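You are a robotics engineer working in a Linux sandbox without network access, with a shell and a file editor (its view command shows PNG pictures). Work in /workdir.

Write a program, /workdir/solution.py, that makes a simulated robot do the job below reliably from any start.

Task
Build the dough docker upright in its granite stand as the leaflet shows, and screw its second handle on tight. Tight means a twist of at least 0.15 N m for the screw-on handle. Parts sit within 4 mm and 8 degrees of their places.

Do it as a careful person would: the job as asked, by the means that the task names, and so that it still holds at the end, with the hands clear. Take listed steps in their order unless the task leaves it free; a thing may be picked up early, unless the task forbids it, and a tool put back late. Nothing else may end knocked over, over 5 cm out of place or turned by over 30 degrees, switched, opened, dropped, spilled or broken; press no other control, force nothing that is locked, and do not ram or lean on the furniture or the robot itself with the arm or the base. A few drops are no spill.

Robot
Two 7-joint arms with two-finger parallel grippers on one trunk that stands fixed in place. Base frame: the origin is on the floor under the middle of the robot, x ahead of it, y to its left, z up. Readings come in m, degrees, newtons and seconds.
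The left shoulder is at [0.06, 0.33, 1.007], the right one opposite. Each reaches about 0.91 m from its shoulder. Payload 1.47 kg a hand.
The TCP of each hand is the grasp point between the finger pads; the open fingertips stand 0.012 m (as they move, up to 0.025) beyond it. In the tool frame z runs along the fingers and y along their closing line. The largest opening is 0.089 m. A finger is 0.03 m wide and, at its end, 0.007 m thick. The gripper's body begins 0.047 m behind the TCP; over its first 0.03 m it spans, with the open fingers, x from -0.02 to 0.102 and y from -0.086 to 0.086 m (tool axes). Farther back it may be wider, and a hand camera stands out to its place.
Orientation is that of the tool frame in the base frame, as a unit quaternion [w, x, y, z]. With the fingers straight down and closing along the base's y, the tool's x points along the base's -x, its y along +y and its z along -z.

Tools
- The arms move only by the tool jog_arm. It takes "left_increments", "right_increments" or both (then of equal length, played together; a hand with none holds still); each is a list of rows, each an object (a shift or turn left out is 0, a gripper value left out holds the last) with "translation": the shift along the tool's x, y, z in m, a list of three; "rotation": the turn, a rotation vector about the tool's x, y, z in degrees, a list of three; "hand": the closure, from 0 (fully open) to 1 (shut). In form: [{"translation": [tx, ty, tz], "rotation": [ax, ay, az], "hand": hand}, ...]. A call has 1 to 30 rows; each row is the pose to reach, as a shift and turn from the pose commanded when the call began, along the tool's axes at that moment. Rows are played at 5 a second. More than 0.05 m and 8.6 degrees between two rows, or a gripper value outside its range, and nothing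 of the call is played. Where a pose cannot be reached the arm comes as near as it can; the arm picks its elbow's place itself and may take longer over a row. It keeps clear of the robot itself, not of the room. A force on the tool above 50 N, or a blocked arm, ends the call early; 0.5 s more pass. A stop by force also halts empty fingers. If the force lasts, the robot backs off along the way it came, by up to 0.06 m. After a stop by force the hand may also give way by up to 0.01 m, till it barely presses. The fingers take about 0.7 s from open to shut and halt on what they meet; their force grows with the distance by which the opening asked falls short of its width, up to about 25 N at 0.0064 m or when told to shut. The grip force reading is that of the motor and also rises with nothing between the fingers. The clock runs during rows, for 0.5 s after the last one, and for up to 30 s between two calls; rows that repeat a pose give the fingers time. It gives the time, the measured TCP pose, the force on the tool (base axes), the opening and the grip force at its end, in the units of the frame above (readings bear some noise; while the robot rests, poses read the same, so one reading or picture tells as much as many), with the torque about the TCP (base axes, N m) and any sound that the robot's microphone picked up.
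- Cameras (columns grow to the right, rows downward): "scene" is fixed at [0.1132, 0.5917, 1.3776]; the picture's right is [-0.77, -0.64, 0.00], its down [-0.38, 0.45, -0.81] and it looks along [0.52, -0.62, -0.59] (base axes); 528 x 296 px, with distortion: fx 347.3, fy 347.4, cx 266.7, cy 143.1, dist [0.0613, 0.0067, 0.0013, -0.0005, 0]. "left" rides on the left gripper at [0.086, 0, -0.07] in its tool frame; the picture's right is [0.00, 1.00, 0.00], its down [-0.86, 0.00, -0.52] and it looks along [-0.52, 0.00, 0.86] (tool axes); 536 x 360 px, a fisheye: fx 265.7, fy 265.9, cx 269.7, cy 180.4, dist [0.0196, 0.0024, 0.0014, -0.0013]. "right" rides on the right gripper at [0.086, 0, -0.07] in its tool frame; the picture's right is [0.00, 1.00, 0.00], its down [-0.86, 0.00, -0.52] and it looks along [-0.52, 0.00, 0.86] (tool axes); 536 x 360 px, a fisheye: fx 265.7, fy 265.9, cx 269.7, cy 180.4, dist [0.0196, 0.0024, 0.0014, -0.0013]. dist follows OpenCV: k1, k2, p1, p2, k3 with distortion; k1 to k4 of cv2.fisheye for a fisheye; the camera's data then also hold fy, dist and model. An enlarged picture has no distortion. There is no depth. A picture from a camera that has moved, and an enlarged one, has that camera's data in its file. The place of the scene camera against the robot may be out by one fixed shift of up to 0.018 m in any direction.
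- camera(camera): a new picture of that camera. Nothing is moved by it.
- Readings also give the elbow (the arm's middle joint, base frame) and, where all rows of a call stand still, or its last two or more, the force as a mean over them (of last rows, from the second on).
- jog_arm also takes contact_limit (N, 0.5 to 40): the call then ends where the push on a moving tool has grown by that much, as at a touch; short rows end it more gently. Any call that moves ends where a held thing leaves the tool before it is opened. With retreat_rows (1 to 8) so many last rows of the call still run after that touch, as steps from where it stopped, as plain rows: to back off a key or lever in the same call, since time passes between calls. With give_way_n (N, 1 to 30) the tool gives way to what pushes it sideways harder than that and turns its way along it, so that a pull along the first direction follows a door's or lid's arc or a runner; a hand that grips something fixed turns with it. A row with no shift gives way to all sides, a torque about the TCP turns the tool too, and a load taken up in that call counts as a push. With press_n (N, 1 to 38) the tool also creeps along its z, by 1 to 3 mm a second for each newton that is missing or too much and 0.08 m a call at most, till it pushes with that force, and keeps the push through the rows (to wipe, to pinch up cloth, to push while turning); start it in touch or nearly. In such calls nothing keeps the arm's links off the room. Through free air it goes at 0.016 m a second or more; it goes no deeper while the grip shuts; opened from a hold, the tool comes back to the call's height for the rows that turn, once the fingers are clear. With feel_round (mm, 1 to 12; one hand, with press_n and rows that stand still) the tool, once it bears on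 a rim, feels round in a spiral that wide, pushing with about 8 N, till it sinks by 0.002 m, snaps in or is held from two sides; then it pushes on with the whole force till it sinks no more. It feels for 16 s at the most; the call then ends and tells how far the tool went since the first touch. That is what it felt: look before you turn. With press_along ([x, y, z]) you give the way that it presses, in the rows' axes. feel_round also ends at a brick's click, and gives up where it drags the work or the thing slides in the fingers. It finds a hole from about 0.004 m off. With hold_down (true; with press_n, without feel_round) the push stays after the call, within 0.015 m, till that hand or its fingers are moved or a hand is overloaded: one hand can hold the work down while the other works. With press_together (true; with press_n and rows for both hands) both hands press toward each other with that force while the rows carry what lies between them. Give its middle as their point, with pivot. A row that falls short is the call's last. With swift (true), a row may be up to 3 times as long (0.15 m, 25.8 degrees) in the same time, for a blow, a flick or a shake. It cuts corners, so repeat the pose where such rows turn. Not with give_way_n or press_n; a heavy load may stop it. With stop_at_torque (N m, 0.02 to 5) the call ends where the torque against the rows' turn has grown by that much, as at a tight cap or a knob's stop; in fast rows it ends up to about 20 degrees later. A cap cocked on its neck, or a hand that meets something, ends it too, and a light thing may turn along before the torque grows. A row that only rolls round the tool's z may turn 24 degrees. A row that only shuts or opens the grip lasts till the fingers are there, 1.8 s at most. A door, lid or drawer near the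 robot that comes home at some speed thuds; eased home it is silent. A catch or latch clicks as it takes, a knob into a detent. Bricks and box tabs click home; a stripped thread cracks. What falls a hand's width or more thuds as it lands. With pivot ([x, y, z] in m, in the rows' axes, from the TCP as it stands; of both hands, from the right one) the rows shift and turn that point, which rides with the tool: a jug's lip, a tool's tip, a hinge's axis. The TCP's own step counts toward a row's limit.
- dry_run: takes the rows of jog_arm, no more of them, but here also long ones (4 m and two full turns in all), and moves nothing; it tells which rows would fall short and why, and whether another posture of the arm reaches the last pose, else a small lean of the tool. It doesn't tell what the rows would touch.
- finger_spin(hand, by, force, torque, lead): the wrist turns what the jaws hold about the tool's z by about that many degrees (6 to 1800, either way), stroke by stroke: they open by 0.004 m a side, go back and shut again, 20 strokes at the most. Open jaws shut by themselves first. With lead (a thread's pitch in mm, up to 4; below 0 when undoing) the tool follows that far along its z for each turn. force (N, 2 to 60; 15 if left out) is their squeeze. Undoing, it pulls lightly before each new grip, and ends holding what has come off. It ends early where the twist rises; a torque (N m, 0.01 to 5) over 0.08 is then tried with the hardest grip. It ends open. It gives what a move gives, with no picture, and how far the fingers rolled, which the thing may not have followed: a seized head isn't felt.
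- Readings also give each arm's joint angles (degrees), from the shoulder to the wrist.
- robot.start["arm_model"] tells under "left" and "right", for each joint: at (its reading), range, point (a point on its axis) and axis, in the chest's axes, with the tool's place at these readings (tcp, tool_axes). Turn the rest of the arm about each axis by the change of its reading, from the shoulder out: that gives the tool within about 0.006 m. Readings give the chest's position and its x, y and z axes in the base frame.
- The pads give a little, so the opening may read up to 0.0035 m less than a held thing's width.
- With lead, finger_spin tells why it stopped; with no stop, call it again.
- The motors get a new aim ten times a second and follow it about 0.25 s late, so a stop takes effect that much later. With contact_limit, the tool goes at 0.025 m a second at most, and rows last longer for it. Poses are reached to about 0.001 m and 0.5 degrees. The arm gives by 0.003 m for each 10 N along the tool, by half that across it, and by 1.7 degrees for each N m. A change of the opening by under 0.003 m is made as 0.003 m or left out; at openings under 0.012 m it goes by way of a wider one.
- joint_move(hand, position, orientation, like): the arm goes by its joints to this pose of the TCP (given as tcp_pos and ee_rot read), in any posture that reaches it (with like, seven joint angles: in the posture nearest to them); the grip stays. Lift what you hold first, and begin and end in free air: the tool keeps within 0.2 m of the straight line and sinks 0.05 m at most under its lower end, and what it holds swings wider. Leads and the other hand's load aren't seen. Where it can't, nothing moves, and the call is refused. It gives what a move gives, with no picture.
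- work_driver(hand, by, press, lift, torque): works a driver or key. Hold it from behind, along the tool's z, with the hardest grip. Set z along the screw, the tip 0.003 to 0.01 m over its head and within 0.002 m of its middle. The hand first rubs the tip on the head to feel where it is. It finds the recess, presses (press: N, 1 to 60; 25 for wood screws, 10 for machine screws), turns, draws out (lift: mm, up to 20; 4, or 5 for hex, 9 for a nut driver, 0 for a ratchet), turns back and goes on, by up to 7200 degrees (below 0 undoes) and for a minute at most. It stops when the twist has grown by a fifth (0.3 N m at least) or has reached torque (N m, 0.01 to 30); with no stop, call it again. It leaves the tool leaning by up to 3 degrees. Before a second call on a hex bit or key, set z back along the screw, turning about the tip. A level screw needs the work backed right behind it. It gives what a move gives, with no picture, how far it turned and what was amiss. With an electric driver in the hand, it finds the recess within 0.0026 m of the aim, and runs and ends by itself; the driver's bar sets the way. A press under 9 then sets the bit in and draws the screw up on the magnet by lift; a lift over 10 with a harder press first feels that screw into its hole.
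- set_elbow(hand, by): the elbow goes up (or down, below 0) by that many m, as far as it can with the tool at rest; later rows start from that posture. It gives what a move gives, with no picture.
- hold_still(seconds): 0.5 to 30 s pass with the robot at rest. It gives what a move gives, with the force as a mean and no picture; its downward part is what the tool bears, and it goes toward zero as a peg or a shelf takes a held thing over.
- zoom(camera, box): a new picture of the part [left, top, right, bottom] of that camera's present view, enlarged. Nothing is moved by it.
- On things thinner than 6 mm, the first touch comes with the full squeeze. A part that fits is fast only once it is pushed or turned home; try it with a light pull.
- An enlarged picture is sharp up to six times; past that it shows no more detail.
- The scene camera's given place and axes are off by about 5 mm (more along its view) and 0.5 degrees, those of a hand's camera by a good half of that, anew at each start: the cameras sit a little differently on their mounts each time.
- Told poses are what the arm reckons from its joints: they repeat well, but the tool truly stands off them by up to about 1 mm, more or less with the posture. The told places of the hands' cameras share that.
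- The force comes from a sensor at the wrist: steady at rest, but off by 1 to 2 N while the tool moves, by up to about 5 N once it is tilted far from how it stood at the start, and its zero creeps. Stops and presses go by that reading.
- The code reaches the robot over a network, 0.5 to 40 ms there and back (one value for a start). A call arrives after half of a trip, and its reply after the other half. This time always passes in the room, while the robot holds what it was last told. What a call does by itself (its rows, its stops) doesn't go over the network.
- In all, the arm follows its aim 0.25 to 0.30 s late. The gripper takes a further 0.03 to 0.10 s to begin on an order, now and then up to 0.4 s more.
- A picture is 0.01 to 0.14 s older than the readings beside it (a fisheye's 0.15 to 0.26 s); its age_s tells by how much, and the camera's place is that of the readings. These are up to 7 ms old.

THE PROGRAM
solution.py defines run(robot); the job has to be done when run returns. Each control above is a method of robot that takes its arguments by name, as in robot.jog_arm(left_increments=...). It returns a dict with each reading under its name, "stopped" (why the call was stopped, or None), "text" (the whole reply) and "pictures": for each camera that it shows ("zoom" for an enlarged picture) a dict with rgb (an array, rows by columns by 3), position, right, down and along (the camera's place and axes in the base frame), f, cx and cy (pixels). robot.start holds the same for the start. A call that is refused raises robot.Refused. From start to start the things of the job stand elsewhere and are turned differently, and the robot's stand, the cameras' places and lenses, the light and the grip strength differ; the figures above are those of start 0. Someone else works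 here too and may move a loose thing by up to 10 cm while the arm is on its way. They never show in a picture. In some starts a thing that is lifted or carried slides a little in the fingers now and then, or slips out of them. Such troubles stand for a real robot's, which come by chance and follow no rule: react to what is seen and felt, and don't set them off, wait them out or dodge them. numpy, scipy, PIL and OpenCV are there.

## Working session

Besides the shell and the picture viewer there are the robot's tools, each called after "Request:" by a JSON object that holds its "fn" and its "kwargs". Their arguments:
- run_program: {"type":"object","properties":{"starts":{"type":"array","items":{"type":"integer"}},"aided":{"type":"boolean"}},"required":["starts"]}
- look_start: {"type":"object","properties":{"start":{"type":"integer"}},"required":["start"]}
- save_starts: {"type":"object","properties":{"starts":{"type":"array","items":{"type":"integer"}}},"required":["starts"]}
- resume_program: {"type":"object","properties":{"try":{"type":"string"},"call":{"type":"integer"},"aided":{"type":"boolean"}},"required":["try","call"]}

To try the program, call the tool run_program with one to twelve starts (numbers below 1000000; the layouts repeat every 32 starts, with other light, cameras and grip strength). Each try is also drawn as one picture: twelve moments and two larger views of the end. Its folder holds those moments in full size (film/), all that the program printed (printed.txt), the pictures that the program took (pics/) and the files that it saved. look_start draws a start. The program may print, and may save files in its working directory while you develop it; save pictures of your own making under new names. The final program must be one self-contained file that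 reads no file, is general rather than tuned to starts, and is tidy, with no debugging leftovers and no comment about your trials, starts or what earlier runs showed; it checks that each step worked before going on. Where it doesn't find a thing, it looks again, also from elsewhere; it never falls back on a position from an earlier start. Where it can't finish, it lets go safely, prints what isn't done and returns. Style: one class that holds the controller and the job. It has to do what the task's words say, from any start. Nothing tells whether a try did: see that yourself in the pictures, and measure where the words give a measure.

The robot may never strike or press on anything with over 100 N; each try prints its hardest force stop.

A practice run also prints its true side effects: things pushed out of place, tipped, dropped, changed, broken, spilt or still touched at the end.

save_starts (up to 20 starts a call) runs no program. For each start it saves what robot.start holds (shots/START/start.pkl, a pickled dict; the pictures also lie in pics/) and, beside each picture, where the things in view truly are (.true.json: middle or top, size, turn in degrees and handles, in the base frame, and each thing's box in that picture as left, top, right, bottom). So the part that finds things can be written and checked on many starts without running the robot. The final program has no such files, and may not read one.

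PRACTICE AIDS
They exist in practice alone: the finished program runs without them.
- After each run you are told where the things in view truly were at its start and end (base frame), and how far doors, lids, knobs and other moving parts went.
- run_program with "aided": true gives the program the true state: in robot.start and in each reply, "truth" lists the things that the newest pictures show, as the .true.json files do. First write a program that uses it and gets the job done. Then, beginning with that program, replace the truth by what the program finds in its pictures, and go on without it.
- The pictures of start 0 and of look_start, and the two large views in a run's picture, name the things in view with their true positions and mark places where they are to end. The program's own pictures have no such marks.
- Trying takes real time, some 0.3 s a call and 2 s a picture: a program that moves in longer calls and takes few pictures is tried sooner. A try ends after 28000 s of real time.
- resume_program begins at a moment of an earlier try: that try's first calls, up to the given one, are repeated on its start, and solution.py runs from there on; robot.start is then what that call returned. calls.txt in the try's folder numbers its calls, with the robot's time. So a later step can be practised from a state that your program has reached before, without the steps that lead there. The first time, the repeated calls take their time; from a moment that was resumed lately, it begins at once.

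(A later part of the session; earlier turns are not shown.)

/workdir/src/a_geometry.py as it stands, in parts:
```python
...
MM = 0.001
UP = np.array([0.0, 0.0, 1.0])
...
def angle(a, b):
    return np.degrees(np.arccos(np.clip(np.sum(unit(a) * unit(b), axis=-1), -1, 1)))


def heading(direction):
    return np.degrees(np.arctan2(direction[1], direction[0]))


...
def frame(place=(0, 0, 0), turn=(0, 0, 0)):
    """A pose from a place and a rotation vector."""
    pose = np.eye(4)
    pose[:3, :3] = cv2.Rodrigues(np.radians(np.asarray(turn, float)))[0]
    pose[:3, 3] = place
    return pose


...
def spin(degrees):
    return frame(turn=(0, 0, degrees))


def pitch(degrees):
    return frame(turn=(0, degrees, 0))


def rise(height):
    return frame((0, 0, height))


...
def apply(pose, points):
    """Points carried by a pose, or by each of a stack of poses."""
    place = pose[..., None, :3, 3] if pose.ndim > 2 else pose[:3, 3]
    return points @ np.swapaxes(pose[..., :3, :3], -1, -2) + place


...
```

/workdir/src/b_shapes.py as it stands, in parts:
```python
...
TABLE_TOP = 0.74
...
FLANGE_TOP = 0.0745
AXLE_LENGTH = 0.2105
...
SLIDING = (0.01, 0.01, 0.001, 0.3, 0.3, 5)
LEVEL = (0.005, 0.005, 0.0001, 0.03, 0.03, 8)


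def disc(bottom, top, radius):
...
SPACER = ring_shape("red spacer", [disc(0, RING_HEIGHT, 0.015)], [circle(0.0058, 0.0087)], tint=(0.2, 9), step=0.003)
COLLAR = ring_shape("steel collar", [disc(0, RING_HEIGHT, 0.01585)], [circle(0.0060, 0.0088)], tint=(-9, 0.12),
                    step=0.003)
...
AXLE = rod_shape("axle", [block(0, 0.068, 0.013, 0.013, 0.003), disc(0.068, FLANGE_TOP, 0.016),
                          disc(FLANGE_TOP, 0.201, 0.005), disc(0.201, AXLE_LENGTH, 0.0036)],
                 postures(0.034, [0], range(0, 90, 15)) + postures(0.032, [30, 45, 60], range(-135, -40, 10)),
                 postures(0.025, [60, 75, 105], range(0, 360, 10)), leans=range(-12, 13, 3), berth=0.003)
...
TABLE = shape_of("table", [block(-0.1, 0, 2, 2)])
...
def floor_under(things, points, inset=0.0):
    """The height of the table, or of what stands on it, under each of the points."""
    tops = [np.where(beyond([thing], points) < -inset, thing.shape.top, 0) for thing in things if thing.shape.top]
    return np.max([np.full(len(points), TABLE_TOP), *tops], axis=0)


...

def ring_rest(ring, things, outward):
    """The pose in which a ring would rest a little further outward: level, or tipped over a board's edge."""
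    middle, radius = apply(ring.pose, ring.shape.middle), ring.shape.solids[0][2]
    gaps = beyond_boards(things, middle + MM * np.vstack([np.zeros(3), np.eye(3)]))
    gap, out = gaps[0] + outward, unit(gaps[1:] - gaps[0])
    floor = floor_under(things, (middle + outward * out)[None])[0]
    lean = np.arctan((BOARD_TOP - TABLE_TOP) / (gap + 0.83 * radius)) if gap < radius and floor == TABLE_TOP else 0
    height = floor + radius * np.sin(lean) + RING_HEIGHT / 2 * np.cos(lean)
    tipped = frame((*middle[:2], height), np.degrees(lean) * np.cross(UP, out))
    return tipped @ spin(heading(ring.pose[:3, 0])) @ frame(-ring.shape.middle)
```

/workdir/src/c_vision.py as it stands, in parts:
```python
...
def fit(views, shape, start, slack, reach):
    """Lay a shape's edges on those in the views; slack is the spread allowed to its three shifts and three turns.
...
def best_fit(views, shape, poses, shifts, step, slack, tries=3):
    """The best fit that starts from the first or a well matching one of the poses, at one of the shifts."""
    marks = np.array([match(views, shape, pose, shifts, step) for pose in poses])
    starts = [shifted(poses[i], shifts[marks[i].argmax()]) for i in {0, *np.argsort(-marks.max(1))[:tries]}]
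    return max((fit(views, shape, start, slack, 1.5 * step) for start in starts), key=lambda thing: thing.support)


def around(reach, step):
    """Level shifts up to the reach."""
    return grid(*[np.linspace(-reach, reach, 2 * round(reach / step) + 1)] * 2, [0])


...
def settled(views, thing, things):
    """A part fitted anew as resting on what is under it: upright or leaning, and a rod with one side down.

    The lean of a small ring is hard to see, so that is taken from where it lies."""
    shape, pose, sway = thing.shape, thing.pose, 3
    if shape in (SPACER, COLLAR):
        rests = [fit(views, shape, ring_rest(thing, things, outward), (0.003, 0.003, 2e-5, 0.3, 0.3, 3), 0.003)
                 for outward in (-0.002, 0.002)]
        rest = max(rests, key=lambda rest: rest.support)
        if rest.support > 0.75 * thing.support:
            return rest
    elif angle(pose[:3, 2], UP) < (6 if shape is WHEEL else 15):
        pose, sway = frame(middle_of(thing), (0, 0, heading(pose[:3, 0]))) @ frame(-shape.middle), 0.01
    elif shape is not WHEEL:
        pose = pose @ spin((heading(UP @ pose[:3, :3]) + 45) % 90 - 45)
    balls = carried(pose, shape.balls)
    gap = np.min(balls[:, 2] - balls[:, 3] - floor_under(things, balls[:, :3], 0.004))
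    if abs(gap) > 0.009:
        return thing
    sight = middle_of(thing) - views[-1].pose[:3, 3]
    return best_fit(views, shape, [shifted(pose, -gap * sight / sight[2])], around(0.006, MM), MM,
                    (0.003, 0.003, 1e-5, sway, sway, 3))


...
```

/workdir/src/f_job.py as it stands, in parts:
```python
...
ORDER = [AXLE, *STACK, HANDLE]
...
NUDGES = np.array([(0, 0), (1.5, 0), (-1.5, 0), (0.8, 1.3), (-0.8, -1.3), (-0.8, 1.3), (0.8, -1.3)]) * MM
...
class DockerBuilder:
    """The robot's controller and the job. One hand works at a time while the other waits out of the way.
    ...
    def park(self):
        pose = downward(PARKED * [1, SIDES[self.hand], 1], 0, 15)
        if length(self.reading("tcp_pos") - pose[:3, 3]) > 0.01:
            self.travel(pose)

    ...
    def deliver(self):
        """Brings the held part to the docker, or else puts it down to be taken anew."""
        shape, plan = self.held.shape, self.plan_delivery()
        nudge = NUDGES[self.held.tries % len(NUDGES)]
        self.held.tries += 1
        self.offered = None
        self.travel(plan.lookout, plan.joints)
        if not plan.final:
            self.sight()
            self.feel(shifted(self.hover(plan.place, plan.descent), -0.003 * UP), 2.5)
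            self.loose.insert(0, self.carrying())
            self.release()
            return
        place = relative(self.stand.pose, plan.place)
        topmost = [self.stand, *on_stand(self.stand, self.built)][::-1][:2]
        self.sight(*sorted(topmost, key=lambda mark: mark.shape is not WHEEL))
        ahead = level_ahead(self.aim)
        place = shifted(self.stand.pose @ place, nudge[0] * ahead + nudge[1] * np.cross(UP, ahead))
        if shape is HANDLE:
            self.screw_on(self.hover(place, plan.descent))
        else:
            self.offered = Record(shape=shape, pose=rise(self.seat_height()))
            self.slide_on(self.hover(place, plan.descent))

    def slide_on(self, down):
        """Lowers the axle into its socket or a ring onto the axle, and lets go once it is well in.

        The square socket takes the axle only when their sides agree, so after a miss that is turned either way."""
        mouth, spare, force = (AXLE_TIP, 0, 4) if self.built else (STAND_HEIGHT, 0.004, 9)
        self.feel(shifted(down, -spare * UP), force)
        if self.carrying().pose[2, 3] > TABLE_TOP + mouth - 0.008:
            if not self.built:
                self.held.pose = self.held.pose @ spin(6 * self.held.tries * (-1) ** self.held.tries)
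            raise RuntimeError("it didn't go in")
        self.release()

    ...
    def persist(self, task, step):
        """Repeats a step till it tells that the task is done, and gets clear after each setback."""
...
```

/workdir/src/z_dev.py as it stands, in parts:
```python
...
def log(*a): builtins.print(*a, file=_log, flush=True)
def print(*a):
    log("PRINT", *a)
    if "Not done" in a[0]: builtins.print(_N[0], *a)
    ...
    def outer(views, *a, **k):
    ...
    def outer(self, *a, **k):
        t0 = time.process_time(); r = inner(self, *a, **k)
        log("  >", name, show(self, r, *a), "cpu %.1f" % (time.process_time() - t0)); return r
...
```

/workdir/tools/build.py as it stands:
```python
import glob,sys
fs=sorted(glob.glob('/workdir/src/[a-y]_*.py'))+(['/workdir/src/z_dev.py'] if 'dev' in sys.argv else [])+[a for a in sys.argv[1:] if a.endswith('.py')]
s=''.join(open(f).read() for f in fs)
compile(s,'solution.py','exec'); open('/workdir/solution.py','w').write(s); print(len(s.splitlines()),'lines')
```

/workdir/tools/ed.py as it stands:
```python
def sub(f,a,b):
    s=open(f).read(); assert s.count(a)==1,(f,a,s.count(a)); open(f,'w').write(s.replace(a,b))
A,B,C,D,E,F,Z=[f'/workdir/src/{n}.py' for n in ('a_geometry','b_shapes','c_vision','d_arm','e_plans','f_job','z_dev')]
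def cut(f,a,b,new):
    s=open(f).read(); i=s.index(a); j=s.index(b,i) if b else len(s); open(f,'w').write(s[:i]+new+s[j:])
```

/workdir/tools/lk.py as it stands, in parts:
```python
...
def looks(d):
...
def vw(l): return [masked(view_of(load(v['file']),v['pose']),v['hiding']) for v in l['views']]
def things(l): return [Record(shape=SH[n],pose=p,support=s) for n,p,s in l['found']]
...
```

```bash
cd /workdir/tools; sed -n 95,150p ../src/c_vision.py; cat > e112.py <<'EOF'
from ed import *
sub(F,"""        nudge = NUDGES[self.held.tries % len(NUDGES)]
""","""        nudge = NUDGES[self.held.tries % len(NUDGES)] * (shape is not AXLE)
""")
sub(F,"""so after a miss that is turned either way.""","""so after two misses that is turned either way.""")
sub(F,"""spin(6 * self.held.tries * (-1) ** self.held.tries)""","""spin(6 * (self.held.tries - 1) * (-1) ** self.held.tries)""")
sub(B,"""def ring_rest(""",'''def axle_rest(axle, things):
    """The pose in which an axle would lie where it is, on its flange and on the end of its wood."""
    end, flange = points = apply(axle.pose, np.outer((0, FLANGE_TOP), UP))
    points[:, 2] = floor_under(things, points) + (0.013, 0.016)
    return frame(end, (0, 0, heading(flange - end))) @ pitch(angle(flange - end, UP))


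def ring_rest(''')
sub(C,"""    The lean of a small ring is hard to see, so that is taken from where it lies.\"\"\"
    shape, pose, sway = thing.shape, thing.pose, 3
    if shape in (SPACER, COLLAR):
        rests = [fit(views, shape, ring_rest(thing, things, outward), (0.003, 0.003, 2e-5, 0.3, 0.3, 3), 0.003)
                 for outward in (-0.002, 0.002)]
""","""    The lean of a small ring or a lying axle is hard to see, so that is taken from where it lies.\"\"\"
    shape, pose, sway = thing.shape, thing.pose, 3
    if shape is AXLE and angle(pose[:3, 2], UP) > 75:
        rest = best_fit(views, shape, [axle_rest(thing, things)], around(0.008, MM), MM, RESTING)
        if rest.support > 0.85 * thing.support:
            return rest
    if shape in (SPACER, COLLAR):
        rests = [fit(views, shape, ring_rest(thing, things, outward), RESTING, 0.003) for outward in (-0.002, 0.002)]
""")
sub(B,"""LEVEL = (0.005, 0.005, 0.0001, 0.03, 0.03, 8)
""","""LEVEL = (0.005, 0.005, 0.0001, 0.03, 0.03, 8)
RESTING = (0.003, 0.003, 2e-5, 0.3, 0.3, 3)
""")
EOF
python e112.py; cat > t47.py <<'EOF'
from lk import *
ds=[d for d in sorted(glob.glob('/workdir/runs/0[23]*_start*')) if os.path.exists(d+'/looks.pkl') and int(d.split('/')[-1][:3])>=22]
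for d in ds[int(sys.argv[1])::2]:
    try: L=looks(d)
    except Exception as e: continue
    room=None
    for l in L:
        if l['kind']=='scene_in': room=[Record(shape=TABLE,pose=rise(TABLE_TOP))]+[t for t in things(l) if t.shape not in ORDER]
        if l['kind']=='settled' and l['found'][0][0]=='axle' and room and l['views'][0]['file']:
            pose=l['args'][0][1]
            if angle(pose[:3,2],UP)<70: continue
            tr=l['truth']; tr=[t for t in (tr['things'] if isinstance(tr,dict) else tr or []) if 'axle' in t['name']]
            if not tr: continue
            prev=L[[i for i,x in enumerate(L) if x is l][0]-1]; v=vw(l)
            th=Record(shape=AXLE,pose=pose,support=prev['found'][0][2])
            if th.support<0.3: continue
            new=settled(v,th,room); old=things(l)[0]; r=best_fit(v,AXLE,[axle_rest(th,room)],around(0.008,MM),MM,RESTING)
            f=lambda t:f"{(1000*(apply(t.pose,UP*AXLE_LENGTH/2)-tr[0]['centre'])).round().astype(int)} t{angle(t.pose[:3,2],UP):.0f} s{t.support:.2f}"
            print(d.split('/')[-1],l['n'],'T',tr[0]['tilt'],'free %.2f'%th.support,'old',f(old),'rest',f(r),'TAKEN' if r.support>0.85*th.support else 'not',flush=True)
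EOF
python t47.py 0 > ../out/a.txt 2>&1 & python t47.py 1 > ../out/b.txt 2>&1; wait; sort ../out/a.txt ../out/b.txt
```

```text
def telling(views, shape, pose):
    """Those of the views in which a shape could be told at a pose."""
    return [view for view in views if angle(view.pose[:3, 3] - pose[:3, 3], pose[:3, 2]) < shape.blindness]


def nearest_edges(view, pixels, normals, reach):
    """For each pixel: how far along its normal the likeliest edge lies, and how distinct that is."""
    steps = np.arange(-np.ceil(reach), np.ceil(reach) + 1)
    found = contrast(view, pixels[:, None] + normals[:, None] * steps[:, None], normals[:, None])[0]
    before, here, after = found[:, :-2], found[:, 1:-1], found[:, 2:]
    worth = here / (here + 6) * ((here >= before) & (here > after)) * np.exp(-(steps[1:-1] / reach) ** 2)
    best = (np.arange(len(pixels)), worth.argmax(1))
    fraction = 0.5 * (after - before)[best] / np.maximum((2 * here - before - after)[best], 1e-6)
    return steps[1:-1][best[1]] + np.clip(fraction, -0.5, 0.5), (here / (here + 3) * (worth > 0))[best]


def nudged(pose, middle, change):
    """The pose shifted and turned about the shape's middle, in base axes."""
    about = apply(pose, middle)
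    return frame(about + change[:3], change[3:]) @ shifted(pose, -about)


def fit(views, shape, start, slack, reach):
    """Lay a shape's edges on those in the views; slack is the spread allowed to its three shifts and three turns.

    Returns the thing with its pose, and the share of its edges that were found as its support."""
    change, slack, support = np.zeros(6), np.array(slack, float), 0.0
    probes = np.diag([1e-4] * 3 + [0.1] * 3)
    for shrink in (1, 0.8, 0.6, 0.45, 0.3, 0.2, 0.1, 0):
        pose = nudged(start, shape.middle, change)
        varied = np.array([nudged(start, shape.middle, change + p) for p in probes])
        rows, marks = [], []
        for view in telling(views, shape, pose):
            points, pixels, normals, scale = drawn_edges(view, shape, pose)
            seen = sample(view.clear, pixels) > 0.5
            if seen.sum() < min(35, len(seen) / 4):
                continue
            points, pixels, normals = points[seen], pixels[seen], normals[seen]
            width, noise = max(2.5, 0.7 * MM * scale, reach * shrink * scale), max(0.7, 0.2 * MM * scale)
            offset, distinct = nearest_edges(view, pixels, normals, width)
            moves = ((project(view, apply(varied, points)) - pixels) * normals).sum(-1).T / probes.diagonal()
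            rows.append(np.c_[moves / noise, offset / noise, distinct, 0 * offset + 0.4 * width / noise])
            marks.append(distinct * np.exp(-0.5 * (offset / (1.5 * noise)) ** 2))
        if not rows:
            return Record(shape=shape, pose=start, support=0.0)
        rows, step = np.vstack(rows), np.zeros(6)
        moves, (offset, distinct, spread) = rows[:, :6], rows[:, 6:].T
        for _ in range(3):
            weight = 0.3 * distinct ** 2 / (1 + ((offset - moves @ step) / spread) ** 2) ** 2
            step = np.linalg.solve(moves.T * weight @ moves + np.diag(slack ** -2),
                                   moves.T * weight @ offset - change / slack ** 2)
        change, support = change + step, float(np.concatenate(marks).mean())
    return Record(shape=shape, pose=nudged(start, shape.middle, change), support=support)


def match(views, shape, pose, shifts, step):
022_start73 35 T 87 free 0.54 old [-3  1  3] t85 s0.53 rest [-2  1 -1] t88 s0.43 not
022_start73 39 T 87 free 0.69 old [ 0  0 -1] t88 s0.68 rest [ 0  0 -1] t88 s0.69 TAKEN
023_start70 139 T 87 free 0.64 old [ 0  1 -2] t90 s0.64 rest [ 0  0 -1] t88 s0.63 TAKEN
023_start70 142 T 87 free 0.44 old [ 1 -3 -4] t92 s0.53 rest [ 1 -2 -1] t88 s0.57 TAKEN
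023_start70 83 T 87 free 0.66 old [ 0 -1  0] t88 s0.65 rest [ 0 -1 -1] t88 s0.65 TAKEN
023_start70 86 T 87 free 0.64 old [ 1 -1 -1] t88 s0.65 rest [ 1 -2 -1] t88 s0.63 TAKEN
024_start105 35 T 87 free 0.59 old [ 2 -1 -4] t94 s0.59 rest [ 3  1 -1] t88 s0.36 not
024_start105 66 T 87 free 0.74 old [-1 -1 -1] t88 s0.74 rest [-2 -1 -4] t94 s0.50 not
024_start105 69 T 87 free 0.68 old [-1  0  0] t87 s0.66 rest [-1  0 -4] t94 s0.33 not
030_start105 35 T 87 free 0.61 old [ 2 -1 -4] t94 s0.57 rest [ 3  1 -1] t88 s0.33 not
030_start105 39 T 87 free 0.60 old [ 2  0 -4] t93 s0.59 rest [ 2  1 -1] t88 s0.33 not
030_start18 129 T 87 free 0.50 old [ 0  0 -1] t91 s0.51 rest [ 1 -2 -1] t88 s0.30 not
030_start18 160 T 87 free 0.62 old [ 0  1 -1] t89 s0.59 rest [-1  1 -1] t88 s0.62 TAKEN
030_start18 191 T 87 free 0.61 old [ 0  1 -1] t90 s0.60 rest [-1  1 -1] t88 s0.66 TAKEN
030_start18 222 T 87 free 0.55 old [ 0  0 -4] t93 s0.53 rest [ 1  0 -1] t88 s0.37 not
030_start18 253 T 87 free 0.69 old [ 1  1 -2] t90 s0.69 rest [ 0  1 -1] t88 s0.70 TAKEN
030_start18 256 T 87 free 0.52 old [ 1  0 -2] t89 s0.51 rest [ 0  1 -1] t88 s0.49 TAKEN
030_start18 35 T 87 free 0.65 old [ 0  0 -1] t88 s0.68 rest [-2  0 -1] t88 s0.68 TAKEN
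030_start18 66 T 89 free 0.70 old [0 1 0] t90 s0.71 rest [0 2 1] t88 s0.57 not
030_start18 97 T 89 free 0.67 old [-1  1  0] t90 s0.66 rest [0 3 1] t88 s0.31 not
033_start30 35 T 87 free 0.69 old [-1  1 -1] t88 s0.69 rest [-1  1 -1] t88 s0.68 TAKEN
033_start30 38 T 87 free 0.74 old [-1  1  0] t87 s0.73 rest [-1  1 -1] t88 s0.72 TAKEN
033_start30 55 T 87 free 0.66 old [ -6  -4 -23] t104 s0.66 rest [-5  0 -1] t88 s0.43 not
033_start30 83 T 87 free 0.62 old [-1 -2 -9] t94 s0.62 rest [-1 -1 -1] t88 s0.76 TAKEN
033_start30 87 T 87 free 0.51 old [ 0  1 -2] t92 s0.43 rest [ 0  0 -1] t88 s0.58 TAKEN
033_start50 35 T 87 free 0.66 old [ 2  1 -1] t88 s0.66 rest [ 0  1 -1] t88 s0.62 TAKEN
033_start50 38 T 87 free 0.68 old [2 1 0] t87 s0.68 rest [ 2  1 -1] t88 s0.67 TAKEN
033_start50 55 T 87 free 0.59 old [ 1 -1 -1] t90 s0.60 rest [ 0 -1 -1] t88 s0.59 TAKEN
033_start50 58 T 87 free 0.57 old [ 0  1 -1] t88 s0.57 rest [ 0  1 -1] t88 s0.57 TAKEN
033_start60 35 T 87 free 0.67 old [-1  1 -1] t89 s0.67 rest [-1  1 -1] t88 s0.62 TAKEN
033_start60 38 T 87 free 0.45 old [-1  1 -4] t91 s0.42 rest [-2  1 -1] t88 s0.38 not
033_start62 35 T 87 free 0.52 old [1 0 3] t85 s0.48 rest [-1  1 -1] t88 s0.54 TAKEN
033_start62 38 T 87 free 0.55 old [-1  0  2] t86 s0.55 rest [-1  0 -1] t88 s0.54 TAKEN
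033_start62 55 T 87 free 0.64 old [ 1  1 -1] t89 s0.64 rest [ 0  0 -1] t88 s0.64 TAKEN
033_start62 58 T 87 free 0.58 old [ 1  0 -1] t88 s0.57 rest [ 0 -1 -1] t88 s0.59 TAKEN
033_start94 35 T 87 free 0.68 old [-1 -1 -1] t88 s0.69 rest [-1 -1 -1] t88 s0.68 TAKEN
033_start94 62 T 87 free 0.69 old [ 0 -1  0] t88 s0.69 rest [ 0 -1 -1] t88 s0.68 TAKEN
033_start94 65 T 87 free 0.76 old [ 1 -1 -1] t88 s0.76 rest [ 1 -1 -1] t88 s0.76 TAKEN
033_start94 82 T 87 free 0.61 old [-1  0 -1] t88 s0.62 rest [-1  0 -1] t88 s0.61 TAKEN
033_start94 85 T 87 free 0.64 old [ 0  0 -1] t88 s0.64 rest [ 0  0 -1] t88 s0.61 TAKEN
```

```bash
cd /workdir/tools; cat > e113.py <<'EOF'
from ed import *
cut(B,"def axle_rest(","def ring_rest(",'''def axle_rests(axle, things):
    """Poses in which an axle would lie about where it is, on its flange and on the end of its wood."""
    end, flange = points = apply(axle.pose, np.outer((0, FLANGE_TOP), UP))
    points[:, 2] = floor_under(things, points, 0.004) + (0.013, 0.016)
    lean, way = pitch(angle(flange - end, UP)) @ frame(-AXLE.middle), heading(flange - end)
    return [frame(points.mean(0), (0, 0, way + turn)) @ lean for turn in sorted(range(-6, 7), key=abs)]


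''')
sub(C,"[axle_rest(thing, things)]","axle_rests(thing, things)")
EOF
python e113.py; sed -i 's/\[axle_rest(th,room)\]/axle_rests(th,room)/' t47.py; python t47.py 0 > ../out/a.txt 2>&1 & python t47.py 1 > ../out/b.txt 2>&1; wait; sort ../out/a.txt ../out/b.txt | cut -d' ' -f1-4,6- | sed 's/_start/./'
```

```text
022.73 35 T 87 0.54 old [-3  1  3] t85 s0.53 rest [ 0  0 -1] t88 s0.61 TAKEN
022.73 39 T 87 0.69 old [ 0  0 -1] t88 s0.68 rest [ 0  0 -1] t88 s0.68 TAKEN
023.70 139 T 87 0.64 old [ 0  1 -2] t90 s0.64 rest [ 0  0 -1] t88 s0.63 TAKEN
023.70 142 T 87 0.44 old [ 1 -3 -4] t92 s0.53 rest [ 1 -1 -1] t88 s0.57 TAKEN
023.70 83 T 87 0.66 old [ 0 -1  0] t88 s0.65 rest [ 0 -1 -1] t88 s0.66 TAKEN
023.70 86 T 87 0.64 old [ 1 -1 -1] t88 s0.65 rest [ 1 -1 -1] t88 s0.62 TAKEN
024.105 35 T 87 0.59 old [ 2 -1 -4] t94 s0.59 rest [-1  0 -1] t88 s0.62 TAKEN
024.105 66 T 87 0.74 old [-1 -1 -1] t88 s0.74 rest [-1 -1 -1] t88 s0.74 TAKEN
024.105 69 T 87 0.68 old [-1  0  0] t87 s0.66 rest [-1  0 -1] t88 s0.66 TAKEN
030.105 35 T 87 0.61 old [ 2 -1 -4] t94 s0.57 rest [-1  0 -1] t88 s0.61 TAKEN
030.105 39 T 87 0.60 old [ 2  0 -4] t93 s0.59 rest [ 0  0 -1] t88 s0.64 TAKEN
030.18 129 T 87 0.50 old [ 0  0 -1] t91 s0.51 rest [ 0  1 -1] t88 s0.55 TAKEN
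030.18 160 T 87 0.62 old [ 0  1 -1] t89 s0.59 rest [-1  1 -1] t88 s0.62 TAKEN
030.18 191 T 87 0.61 old [ 0  1 -1] t90 s0.60 rest [-1  1 -1] t88 s0.66 TAKEN
030.18 222 T 87 0.55 old [ 0  0 -4] t93 s0.53 rest [ 0  1 -1] t88 s0.59 TAKEN
030.18 253 T 87 0.69 old [ 1  1 -2] t90 s0.69 rest [ 0  1 -1] t88 s0.70 TAKEN
030.18 256 T 87 0.52 old [ 1  0 -2] t89 s0.51 rest [ 0  1 -1] t88 s0.49 TAKEN
030.18 35 T 87 0.65 old [ 0  0 -1] t88 s0.68 rest [-2  0 -1] t88 s0.68 TAKEN
030.18 66 T 89 0.70 old [0 1 0] t90 s0.71 rest [0 2 1] t88 s0.56 not
030.18 97 T 89 0.67 old [-1  1  0] t90 s0.66 rest [0 1 1] t88 s0.52 not
033.30 35 T 87 0.69 old [-1  1 -1] t88 s0.69 rest [-1  1 -1] t88 s0.68 TAKEN
033.30 38 T 87 0.74 old [-1  1  0] t87 s0.73 rest [-1  1 -1] t88 s0.72 TAKEN
033.30 55 T 87 0.66 old [ -6  -4 -23] t104 s0.66 rest [-2  0  0] t88 s0.67 TAKEN
033.30 83 T 87 0.62 old [-1 -2 -9] t94 s0.62 rest [-1 -1 -1] t88 s0.76 TAKEN
033.30 87 T 87 0.51 old [ 0  1 -2] t92 s0.43 rest [ 0  0 -1] t88 s0.57 TAKEN
033.50 35 T 87 0.66 old [ 2  1 -1] t88 s0.66 rest [ 0  1 -1] t88 s0.62 TAKEN
033.50 38 T 87 0.68 old [2 1 0] t87 s0.68 rest [2 1 0] t88 s0.67 TAKEN
033.50 55 T 87 0.59 old [ 1 -1 -1] t90 s0.60 rest [ 0 -1 -1] t88 s0.59 TAKEN
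033.50 58 T 87 0.57 old [ 0  1 -1] t88 s0.57 rest [ 0  1 -1] t88 s0.56 TAKEN
033.60 35 T 87 0.67 old [-1  1 -1] t89 s0.67 rest [-1  1 -1] t88 s0.62 TAKEN
033.60 38 T 87 0.45 old [-1  1 -4] t91 s0.42 rest [ 0  1 -1] t88 s0.49 TAKEN
033.62 35 T 87 0.52 old [1 0 3] t85 s0.48 rest [-1  0 -1] t88 s0.54 TAKEN
033.62 38 T 87 0.55 old [-1  0  2] t86 s0.55 rest [ 1  1 -1] t88 s0.51 TAKEN
033.62 55 T 87 0.64 old [ 1  1 -1] t89 s0.64 rest [ 0  0 -1] t88 s0.64 TAKEN
033.62 58 T 87 0.58 old [ 1  0 -1] t88 s0.57 rest [ 0 -1 -1] t88 s0.58 TAKEN
033.94 35 T 87 0.68 old [-1 -1 -1] t88 s0.69 rest [-1 -1 -1] t88 s0.68 TAKEN
033.94 62 T 87 0.69 old [ 0 -1  0] t88 s0.69 rest [ 0 -1 -1] t88 s0.68 TAKEN
033.94 65 T 87 0.76 old [ 1 -1 -1] t88 s0.76 rest [ 1 -1 -1] t88 s0.76 TAKEN
033.94 82 T 87 0.61 old [-1  0 -1] t88 s0.62 rest [-2  0 -1] t88 s0.73 TAKEN
033.94 85 T 87 0.64 old [ 0  0 -1] t88 s0.64 rest [ 0 -2 -1] t88 s0.61 TAKEN
```

```bash
cd /workdir; cat > tools/x_axle2.py <<'EOF'

def run(robot):
    b=DockerBuilder(robot)
    try:
        b.persist('cameras',b.get_ready); b.persist('axle',b.advance); builtins.print('axle in after',b.setbacks,'setbacks, calls',_N[0]); b.park()
    except Exception: builtins.print(traceback.format_exc()[-600:]); log(traceback.format_exc())
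EOF
python tools/build.py dev tools/x_axle2.py; python tools/unused.py; awk 'length>120{print FILENAME": "FNR}' src/[a-f]*.py
```

```text
1629 lines
unused method __init__
unused os
record fields unread []
self attrs unread set()
```

Request:
{"fn": "run_program", "kwargs": {"starts": [126,82,41,92,57,70,49,30], "aided": true}}

```text
start 126: the program ran to its end; ended at 140 s after 78 calls; force stops 0; side effects: none; picture: runs/034_start126/film.png
truly, at the start (base frame, m): granite stand middle [0.621, -0.092, 0.761], turned -139.0 degrees; docker axle middle [0.943, -0.431, 0.758], turned 93.0 degrees; spiked wheel middle [0.478, 0.138, 0.751], turned 148.0 degrees; red spacer middle [0.618, -0.499, 0.751], turned 20.0 degrees; spiked wheel middle [0.493, 0.26, 0.752], turned -146.0 degrees; red spacer middle [0.584, -0.278, 0.752], turned -137.0 degrees; spiked wheel middle [0.508, 0.357, 0.752], turned -163.0 degrees; red spacer middle [0.682, -0.406, 0.752], turned -108.0 degrees; spiked wheel middle [0.608, 0.161, 0.752], turned -58.0 degrees; red spacer middle [0.477, -0.405, 0.751], turned 25.0 degrees; spiked wheel middle [0.659, 0.259, 0.752], turned -20.0 degrees; red spacer middle [0.524, -0.228, 0.75], turned -124.0 degrees; spiked wheel middle [0.628, 0.368, 0.752], turned -116.0 degrees; red spacer middle [0.54, -0.368, 0.752], turned -60.0 degrees; spiked wheel middle [0.789, 0.305, 0.752], turned -16.0 degrees; steel collar middle [0.653, -0.261, 0.752], turned -167.0 degrees
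truly, at the end (base frame, m): granite stand middle [0.621, -0.092, 0.761], turned -139.0 degrees; docker axle middle [0.621, -0.093, 0.853], turned 41.0 degrees; spiked wheel middle [0.478, 0.138, 0.751], turned 148.0 degrees; red spacer middle [0.618, -0.499, 0.751], turned 20.0 degrees; spiked wheel middle [0.493, 0.26, 0.752], turned -146.0 degrees; red spacer middle [0.584, -0.278, 0.752], turned -137.0 degrees; spiked wheel middle [0.508, 0.357, 0.752], turned -163.0 degrees; red spacer middle [0.682, -0.406, 0.752], turned -108.0 degrees; spiked wheel middle [0.608, 0.161, 0.752], turned -58.0 degrees; red spacer middle [0.477, -0.405, 0.751], turned 25.0 degrees; spiked wheel middle [0.659, 0.259, 0.752], turned -20.0 degrees; red spacer middle [0.524, -0.228, 0.75], turned -124.0 degrees; spiked wheel middle [0.628, 0.368, 0.752], turned -116.0 degrees; red spacer middle [0.54, -0.368, 0.752], turned -60.0 degrees; spiked wheel middle [0.789, 0.305, 0.752], turned -16.0 degrees; steel collar middle [0.653, -0.261, 0.752], turned -167.0 degrees
axle in after 0 setbacks, calls 77

start 82: the program ran to its end; ended at 143 s after 77 calls; force stops 0; side effects: none; picture: runs/034_start82/film.png
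truly, at the start (base frame, m): granite stand middle [0.604, -0.013, 0.761], turned 53.0 degrees; docker axle middle [0.927, -0.413, 0.758], turned -2.0 degrees; spiked wheel middle [0.485, 0.208, 0.752], turned -16.0 degrees; red spacer middle [0.667, -0.186, 0.752], turned 144.0 degrees; spiked wheel middle [0.47, 0.322, 0.75], turned -29.0 degrees; red spacer middle [0.585, -0.263, 0.752], turned -33.0 degrees; spiked wheel middle [0.492, 0.413, 0.752], turned 52.0 degrees; red spacer middle [0.606, -0.381, 0.752], turned -58.0 degrees; spiked wheel middle [0.601, 0.217, 0.752], turned 167.0 degrees; red spacer middle [0.486, -0.358, 0.752], turned -5.0 degrees; spiked wheel middle [0.64, 0.315, 0.752], turned -90.0 degrees; red spacer middle [0.667, -0.241, 0.752], turned 21.0 degrees; spiked wheel middle [0.613, 0.413, 0.752], turned 87.0 degrees; red spacer middle [0.564, -0.181, 0.751], turned -164.0 degrees; spiked wheel middle [0.728, 0.277, 0.752], turned 92.0 degrees; steel collar middle [0.477, -0.216, 0.752], turned -17.0 degrees
truly, at the end (base frame, m): granite stand middle [0.604, -0.013, 0.761], turned 53.0 degrees; docker axle middle [0.603, -0.013, 0.853], turned 53.0 degrees; spiked wheel middle [0.485, 0.208, 0.752], turned -16.0 degrees; red spacer middle [0.667, -0.186, 0.752], turned 144.0 degrees; spiked wheel middle [0.47, 0.322, 0.75], turned -29.0 degrees; red spacer middle [0.585, -0.263, 0.752], turned -33.0 degrees; spiked wheel middle [0.492, 0.413, 0.752], turned 52.0 degrees; red spacer middle [0.606, -0.381, 0.752], turned -58.0 degrees; spiked wheel middle [0.601, 0.217, 0.752], turned 167.0 degrees; red spacer middle [0.486, -0.358, 0.752], turned -5.0 degrees; spiked wheel middle [0.64, 0.315, 0.752], turned -90.0 degrees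; red spacer middle [0.667, -0.241, 0.752], turned 21.0 degrees; spiked wheel middle [0.613, 0.413, 0.752], turned 87.0 degrees; red spacer middle [0.564, -0.181, 0.751], turned -164.0 degrees; spiked wheel middle [0.728, 0.277, 0.752], turned 92.0 degrees; steel collar middle [0.477, -0.216, 0.752], turned -17.0 degrees
axle in after 0 setbacks, calls 75

start 41: the program ran to its end; ended at 108 s after 55 calls; force stops 0; side effects: none; picture: runs/034_start41/film.png
truly, at the start (base frame, m): granite stand middle [0.688, 0.095, 0.761], turned 144.0 degrees; docker axle middle [0.801, -0.009, 0.758], turned -85.0 degrees; spiked wheel middle [0.596, 0.249, 0.752], turned -180.0 degrees; red spacer middle [0.584, -0.215, 0.752], turned 56.0 degrees; spiked wheel middle [0.528, 0.354, 0.752], turned 92.0 degrees; red spacer middle [0.736, -0.313, 0.752], turned -27.0 degrees; spiked wheel middle [0.55, 0.462, 0.752], turned 129.0 degrees; red spacer middle [0.586, -0.292, 0.752], turned 160.0 degrees; spiked wheel middle [0.708, 0.275, 0.752], turned -97.0 degrees; red spacer middle [0.523, -0.207, 0.75], turned 57.0 degrees; spiked wheel middle [0.673, 0.351, 0.752], turned -93.0 degrees; red spacer middle [0.649, -0.323, 0.752], turned -113.0 degrees; spiked wheel middle [0.706, 0.47, 0.752], turned 177.0 degrees; red spacer middle [0.727, -0.255, 0.752], turned 43.0 degrees; spiked wheel middle [0.786, 0.445, 0.752], turned -141.0 degrees; steel collar middle [0.688, -0.4, 0.751], turned -100.0 degrees
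truly, at the end (base frame, m): granite stand middle [0.688, 0.095, 0.761], turned 144.0 degrees; docker axle middle [0.688, 0.096, 0.853], turned -126.0 degrees; spiked wheel middle [0.596, 0.249, 0.752], turned -180.0 degrees; red spacer middle [0.584, -0.215, 0.752], turned 56.0 degrees; spiked wheel middle [0.528, 0.354, 0.752], turned 92.0 degrees; red spacer middle [0.736, -0.313, 0.752], turned -27.0 degrees; spiked wheel middle [0.55, 0.462, 0.752], turned 129.0 degrees; red spacer middle [0.586, -0.292, 0.752], turned 160.0 degrees; spiked wheel middle [0.708, 0.275, 0.752], turned -97.0 degrees; red spacer middle [0.523, -0.207, 0.75], turned 57.0 degrees; spiked wheel middle [0.673, 0.351, 0.752], turned -93.0 degrees; red spacer middle [0.649, -0.323, 0.752], turned -113.0 degrees; spiked wheel middle [0.706, 0.47, 0.752], turned 177.0 degrees; red spacer middle [0.727, -0.255, 0.752], turned 43.0 degrees; spiked wheel middle [0.786, 0.445, 0.752], turned -141.0 degrees; steel collar middle [0.688, -0.4, 0.751], turned -100.0 degrees
axle in after 0 setbacks, calls 54

start 92: the program ran to its end; ended at 101 s after 54 calls; force stops 0; side effects: none; picture: runs/034_start92/film.png
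truly, at the start (base frame, m): granite stand middle [0.613, 0.051, 0.761], turned 109.0 degrees; docker axle middle [0.74, -0.049, 0.758], turned 92.0 degrees; spiked wheel middle [0.705, 0.414, 0.752], turned 75.0 degrees; red spacer middle [0.643, -0.179, 0.75], turned -47.0 degrees; spiked wheel middle [0.477, 0.325, 0.752], turned -159.0 degrees; red spacer middle [0.496, -0.413, 0.752], turned 174.0 degrees; spiked wheel middle [0.507, 0.44, 0.752], turned -125.0 degrees; red spacer middle [0.658, -0.344, 0.752], turned -57.0 degrees; spiked wheel middle [0.621, 0.219, 0.752], turned 56.0 degrees; red spacer middle [0.502, -0.316, 0.752], turned 109.0 degrees; spiked wheel middle [0.496, 0.233, 0.752], turned -28.0 degrees; red spacer middle [0.497, -0.186, 0.752], turned -145.0 degrees; spiked wheel middle [0.598, 0.411, 0.752], turned -135.0 degrees; red spacer middle [0.599, -0.338, 0.752], turned 111.0 degrees; spiked wheel middle [0.762, 0.284, 0.752], turned -16.0 degrees; steel collar middle [0.679, -0.452, 0.75], turned 152.0 degrees
truly, at the end (base frame, m): granite stand middle [0.613, 0.051, 0.761], turned 109.0 degrees; docker axle middle [0.613, 0.051, 0.853], turned 109.0 degrees; spiked wheel middle [0.705, 0.414, 0.752], turned 75.0 degrees; red spacer middle [0.643, -0.179, 0.75], turned -47.0 degrees; spiked wheel middle [0.477, 0.325, 0.752], turned -159.0 degrees; red spacer middle [0.496, -0.413, 0.752], turned 174.0 degrees; spiked wheel middle [0.507, 0.44, 0.752], turned -125.0 degrees; red spacer middle [0.658, -0.344, 0.752], turned -57.0 degrees; spiked wheel middle [0.621, 0.219, 0.752], turned 56.0 degrees; red spacer middle [0.502, -0.316, 0.752], turned 109.0 degrees; spiked wheel middle [0.496, 0.233, 0.752], turned -28.0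 degrees; red spacer middle [0.497, -0.186, 0.752], turned -145.0 degrees; spiked wheel middle [0.598, 0.411, 0.752], turned -135.0 degrees; red spacer middle [0.599, -0.338, 0.752], turned 111.0 degrees; spiked wheel middle [0.762, 0.284, 0.752], turned -16.0 degrees; steel collar middle [0.679, -0.452, 0.75], turned 152.0 degrees
axle in after 0 setbacks, calls 53

start 57: the program ran to its end; ended at 106 s after 55 calls; force stops 0; side effects: none; picture: runs/034_start57/film.png
truly, at the start (base frame, m): granite stand middle [0.647, -0.064, 0.761], turned -145.0 degrees; docker axle middle [0.783, -0.622, 0.82], turned -92.0 degrees; spiked wheel middle [0.49, 0.081, 0.751], turned -38.0 degrees; red spacer middle [0.515, -0.287, 0.752], turned 48.0 degrees; spiked wheel middle [0.492, 0.167, 0.752], turned 86.0 degrees; red spacer middle [0.506, -0.416, 0.752], turned -75.0 degrees; spiked wheel middle [0.488, 0.335, 0.752], turned -47.0 degrees; red spacer middle [0.56, -0.445, 0.752], turned 1.0 degrees; spiked wheel middle [0.62, 0.134, 0.752], turned 34.0 degrees; red spacer middle [0.613, -0.553, 0.75], turned -22.0 degrees; spiked wheel middle [0.622, 0.237, 0.752], turned -23.0 degrees; red spacer middle [0.676, -0.394, 0.752], turned -59.0 degrees; spiked wheel middle [0.633, 0.336, 0.752], turned 94.0 degrees; red spacer middle [0.702, -0.553, 0.75], turned -176.0 degrees; spiked wheel middle [0.72, 0.251, 0.752], turned -78.0 degrees; steel collar middle [0.7, -0.315, 0.752], turned -68.0 degrees
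truly, at the end (base frame, m): granite stand middle [0.647, -0.064, 0.761], turned -145.0 degrees; docker axle middle [0.647, -0.064, 0.853], turned -56.0 degrees; spiked wheel middle [0.49, 0.081, 0.751], turned -38.0 degrees; red spacer middle [0.515, -0.287, 0.752], turned 48.0 degrees; spiked wheel middle [0.492, 0.167, 0.752], turned 86.0 degrees; red spacer middle [0.506, -0.416, 0.752], turned -75.0 degrees; spiked wheel middle [0.488, 0.335, 0.752], turned -47.0 degrees; red spacer middle [0.56, -0.445, 0.752], turned 1.0 degrees; spiked wheel middle [0.62, 0.134, 0.752], turned 34.0 degrees; red spacer middle [0.613, -0.553, 0.75], turned -22.0 degrees; spiked wheel middle [0.622, 0.237, 0.752], turned -23.0 degrees; red spacer middle [0.676, -0.394, 0.752], turned -59.0 degrees; spiked wheel middle [0.633, 0.336, 0.752], turned 94.0 degrees; red spacer middle [0.702, -0.553, 0.75], turned -176.0 degrees; spiked wheel middle [0.72, 0.251, 0.752], turned -78.0 degrees; steel collar middle [0.7, -0.315, 0.752], turned -68.0 degrees
axle in after 0 setbacks, calls 53

start 70: the program ran to its end; ended at 121 s after 61 calls; force stops 0; side effects: none; picture: runs/034_start70/film.png
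truly, at the start (base frame, m): granite stand middle [0.587, 0.05, 0.761], turned 127.0 degrees; docker axle middle [0.656, -0.522, 0.821], turned -85.0 degrees; spiked wheel middle [0.387, 0.189, 0.752], turned 176.0 degrees; red spacer middle [0.476, -0.243, 0.752], turned 4.0 degrees; spiked wheel middle [0.423, 0.276, 0.752], turned 31.0 degrees; red spacer middle [0.55, -0.291, 0.752], turned -137.0 degrees; spiked wheel middle [0.418, 0.433, 0.752], turned -58.0 degrees; red spacer middle [0.523, -0.182, 0.75], turned 58.0 degrees; spiked wheel middle [0.527, 0.21, 0.752], turned -137.0 degrees; red spacer middle [0.573, -0.438, 0.752], turned -36.0 degrees; spiked wheel middle [0.54, 0.315, 0.752], turned -90.0 degrees; red spacer middle [0.601, -0.297, 0.752], turned 173.0 degrees; spiked wheel middle [0.561, 0.385, 0.752], turned 2.0 degrees; red spacer middle [0.508, -0.355, 0.752], turned -50.0 degrees; spiked wheel middle [0.656, 0.325, 0.752], turned 180.0 degrees; steel collar middle [0.371, -0.319, 0.75], turned -141.0 degrees
truly, at the end (base frame, m): granite stand middle [0.587, 0.05, 0.761], turned 127.0 degrees; docker axle middle [0.587, 0.05, 0.853], turned 37.0 degrees; spiked wheel middle [0.387, 0.189, 0.752], turned 176.0 degrees; red spacer middle [0.476, -0.243, 0.752], turned 4.0 degrees; spiked wheel middle [0.423, 0.276, 0.752], turned 31.0 degrees; red spacer middle [0.55, -0.291, 0.752], turned -137.0 degrees; spiked wheel middle [0.418, 0.433, 0.752], turned -58.0 degrees; red spacer middle [0.523, -0.182, 0.75], turned 58.0 degrees; spiked wheel middle [0.527, 0.21, 0.752], turned -137.0 degrees; red spacer middle [0.573, -0.438, 0.752], turned -36.0 degrees; spiked wheel middle [0.54, 0.315, 0.752], turned -90.0 degrees; red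 spacer middle [0.601, -0.297, 0.752], turned 173.0 degrees; spiked wheel middle [0.561, 0.385, 0.752], turned 2.0 degrees; red spacer middle [0.508, -0.355, 0.752], turned -50.0 degrees; spiked wheel middle [0.656, 0.325, 0.752], turned 180.0 degrees; steel collar middle [0.371, -0.319, 0.75], turned -141.0 degrees
axle in after 1 setbacks, calls 60

start 49: the program ran to its end; ended at 108 s after 60 calls; force stops 0; side effects: none; picture: runs/034_start49/film.png
truly, at the start (base frame, m): granite stand middle [0.682, -0.096, 0.761], turned 18.0 degrees; docker axle middle [0.805, -0.494, 0.853], turned -90.0 degrees; spiked wheel middle [0.557, 0.191, 0.752], turned -93.0 degrees; red spacer middle [0.566, -0.272, 0.752], turned 97.0 degrees; spiked wheel middle [0.59, 0.265, 0.752], turned -90.0 degrees; red spacer middle [0.592, -0.363, 0.752], turned 132.0 degrees; spiked wheel middle [0.52, 0.337, 0.75], turned 83.0 degrees; red spacer middle [0.596, -0.461, 0.752], turned 110.0 degrees; spiked wheel middle [0.725, 0.142, 0.752], turned 175.0 degrees; red spacer middle [0.681, -0.255, 0.752], turned -121.0 degrees; spiked wheel middle [0.69, 0.265, 0.752], turned -90.0 degrees; red spacer middle [0.72, -0.418, 0.752], turned -77.0 degrees; spiked wheel middle [0.689, 0.397, 0.752], turned 108.0 degrees; red spacer middle [0.658, -0.493, 0.752], turned 109.0 degrees; spiked wheel middle [0.792, 0.242, 0.752], turned 60.0 degrees; steel collar middle [0.684, -0.336, 0.752], turned 120.0 degrees
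truly, at the end (base frame, m): granite stand middle [0.682, -0.096, 0.761], turned 18.0 degrees; docker axle middle [0.682, -0.096, 0.853], turned -75.0 degrees; spiked wheel middle [0.557, 0.191, 0.752], turned -93.0 degrees; red spacer middle [0.566, -0.272, 0.752], turned 97.0 degrees; spiked wheel middle [0.59, 0.265, 0.752], turned -90.0 degrees; red spacer middle [0.592, -0.363, 0.752], turned 132.0 degrees; spiked wheel middle [0.52, 0.337, 0.75], turned 83.0 degrees; red spacer middle [0.596, -0.461, 0.752], turned 110.0 degrees; spiked wheel middle [0.725, 0.142, 0.752], turned 175.0 degrees; red spacer middle [0.681, -0.255, 0.752], turned -121.0 degrees; spiked wheel middle [0.69, 0.265, 0.752], turned -90.0 degrees; red spacer middle [0.72, -0.418, 0.752], turned -77.0 degrees; spiked wheel middle [0.689, 0.397, 0.752], turned 108.0 degrees; red spacer middle [0.658, -0.493, 0.752], turned 109.0 degrees; spiked wheel middle [0.792, 0.242, 0.752], turned 60.0 degrees; steel collar middle [0.684, -0.336, 0.752], turned 120.0 degrees
axle in after 1 setbacks, calls 59

start 30: the program ran to its end; ended at 139 s after 78 calls; force stops 0; side effects: none; picture: runs/034_start30/film.png
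truly, at the start (base frame, m): granite stand middle [0.621, -0.092, 0.761], turned -139.0 degrees; docker axle middle [0.943, -0.431, 0.758], turned 93.0 degrees; spiked wheel middle [0.478, 0.138, 0.751], turned 148.0 degrees; red spacer middle [0.618, -0.499, 0.751], turned 20.0 degrees; spiked wheel middle [0.493, 0.26, 0.752], turned -146.0 degrees; red spacer middle [0.584, -0.278, 0.752], turned -137.0 degrees; spiked wheel middle [0.508, 0.357, 0.752], turned -163.0 degrees; red spacer middle [0.682, -0.406, 0.752], turned -108.0 degrees; spiked wheel middle [0.608, 0.161, 0.752], turned -58.0 degrees; red spacer middle [0.477, -0.405, 0.751], turned 25.0 degrees; spiked wheel middle [0.659, 0.259, 0.752], turned -20.0 degrees; red spacer middle [0.524, -0.228, 0.75], turned -124.0 degrees; spiked wheel middle [0.628, 0.368, 0.752], turned -116.0 degrees; red spacer middle [0.54, -0.368, 0.752], turned -60.0 degrees; spiked wheel middle [0.789, 0.305, 0.752], turned -16.0 degrees; steel collar middle [0.653, -0.261, 0.752], turned -167.0 degrees
truly, at the end (base frame, m): granite stand middle [0.621, -0.092, 0.761], turned -139.0 degrees; docker axle middle [0.621, -0.092, 0.853], turned 41.0 degrees; spiked wheel middle [0.478, 0.138, 0.751], turned 148.0 degrees; red spacer middle [0.618, -0.499, 0.751], turned 20.0 degrees; spiked wheel middle [0.493, 0.26, 0.752], turned -146.0 degrees; red spacer middle [0.584, -0.278, 0.752], turned -137.0 degrees; spiked wheel middle [0.508, 0.357, 0.752], turned -163.0 degrees; red spacer middle [0.682, -0.406, 0.752], turned -108.0 degrees; spiked wheel middle [0.608, 0.161, 0.752], turned -58.0 degrees; red spacer middle [0.477, -0.405, 0.751], turned 25.0 degrees; spiked wheel middle [0.659, 0.259, 0.752],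 turned -20.0 degrees; red spacer middle [0.524, -0.228, 0.75], turned -124.0 degrees; spiked wheel middle [0.628, 0.368, 0.752], turned -116.0 degrees; red spacer middle [0.54, -0.368, 0.752], turned -60.0 degrees; spiked wheel middle [0.789, 0.305, 0.752], turned -16.0 degrees; steel collar middle [0.653, -0.261, 0.752], turned -167.0 degrees
axle in after 0 setbacks, calls 77
```

```bash
cd /workdir; python tools/build.py; diff old/final_a.py solution.py; sed -n 1,30p solution.py; grep -n -i -E "truth|open\(|pickle|debug|trial|start [0-9]|layout" solution.py; python -m pyflakes solution.py 2>&1 | head; cp solution.py old/final_b.py; cp -r src old/src_ctx11b
```

```text
1551 lines
165a166
> RESTING = (0.003, 0.003, 2e-5, 0.3, 0.3, 3)
309a311,318
> def axle_rests(axle, things):
>     """Poses in which an axle would lie about where it is, on its flange and on the end of its wood."""
>     end, flange = points = apply(axle.pose, np.outer((0, FLANGE_TOP), UP))
>     points[:, 2] = floor_under(things, points, 0.004) + (0.013, 0.016)
>     lean, way = pitch(angle(flange - end, UP)) @ frame(-AXLE.middle), heading(flange - end)
>     return [frame(points.mean(0), (0, 0, way + turn)) @ lean for turn in sorted(range(-6, 7), key=abs)]
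> 
> 
572c581
<     The lean of a small ring is hard to see, so that is taken from where it lies."""
---
>     The lean of a small ring or a lying axle is hard to see, so that is taken from where it lies."""
573a583,586
>     if shape is AXLE and angle(pose[:3, 2], UP) > 75:
>         rest = best_fit(views, shape, axle_rests(thing, things), around(0.008, MM), MM, RESTING)
>         if rest.support > 0.85 * thing.support:
>             return rest
575,576c588
<         rests = [fit(views, shape, ring_rest(thing, things, outward), (0.003, 0.003, 2e-5, 0.3, 0.3, 3), 0.003)
<                  for outward in (-0.002, 0.002)]
---
>         rests = [fit(views, shape, ring_rest(thing, things, outward), RESTING, 0.003) for outward in (-0.002, 0.002)]
772c784,785
<                 rod_grips(0.010, 0.036, {0.185: 0, 0.14: 0, 0.105: 0}, range(25, 100, 10), range(0, 360, 15))],
---
>                 rod_grips(0.010, 0.036, {0.185: 0, 0.14: 0, 0.105: 0}, range(25, 100, 10), range(0, 360, 15)),
>                 rod_grips(0.026, 0.046, {0.052: 0, 0.036: 0.4, 0.02: 1}, range(60, 161, 10), range(0, 360, 90))],
888,889c901,904
<     """The ways to put a part down over a spot, the handiest first."""
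<     return [np.eye(4), rise(0.014) @ pitch(90) @ frame(-shape.middle)] if shape is HANDLE else [np.eye(4)]
---
>     """The ways to put a part down over a spot, the handiest first: upright, or a rod lying on its widest ring."""
>     if shape in STACK:
>         return [np.eye(4)]
>     return [np.eye(4), rise(shape.solids[1][2]) @ pitch(90) @ frame(-shape.middle)]
1188c1203,1205
<             yield Record(final=False, poses=poses, costs=np.repeat(costs, 12), over=BOARD_TOP + 0.05)
---
>             hemmed = clearance(standing(self.things()), carried(poses, shape.balls)) < 0.005
>             yield Record(final=False, poses=poses, costs=np.where(hemmed, np.inf, np.repeat(costs, 12)),
>                          over=BOARD_TOP + 0.05)
1331c1348
<         nudge = NUDGES[self.held.tries % len(NUDGES)]
---
>         nudge = NUDGES[self.held.tries % len(NUDGES)] * (shape is not AXLE)
1355c1372
<         The square socket takes the axle only when their sides agree, so after a miss that is turned either way."""
---
>         The square socket takes the axle only when their sides agree, so after two misses that is turned either way."""
1360c1377
<                 self.held.pose = self.held.pose @ spin(6 * self.held.tries * (-1) ** self.held.tries)
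---
>                 self.held.pose = self.held.pose @ spin(6 * (self.held.tries - 1) * (-1) ** self.held.tries)
"""Builds the dough docker in its granite stand and screws the second handle on.

The hand cameras find each part by laying a model's edges on the pictures. Every move of a part is planned
as a whole, from grasp to release, against the arm's reach and the things around it, and is checked afterwards.
Lengths are in metres, angles in degrees, and poses are 4 x 4 matrices in the base frame."""
from contextlib import suppress
from itertools import islice
from types import SimpleNamespace as Record

import cv2
import numpy as np
from scipy.sparse.csgraph import dijkstra
from scipy.spatial.transform import Rotation

MM = 0.001
UP = np.array([0.0, 0.0, 1.0])


# ------------------------------------------------------------------------------------------------ geometry
def length(vectors):
    return np.sqrt(np.sum(np.square(vectors), axis=-1))


def unit(vectors):
    return vectors / (length(vectors)[..., None] + 1e-12)


def angle(a, b):
    return np.degrees(np.arccos(np.clip(np.sum(unit(a) * unit(b), axis=-1), -1, 1)))

python3.13: No module named pyflakes
```

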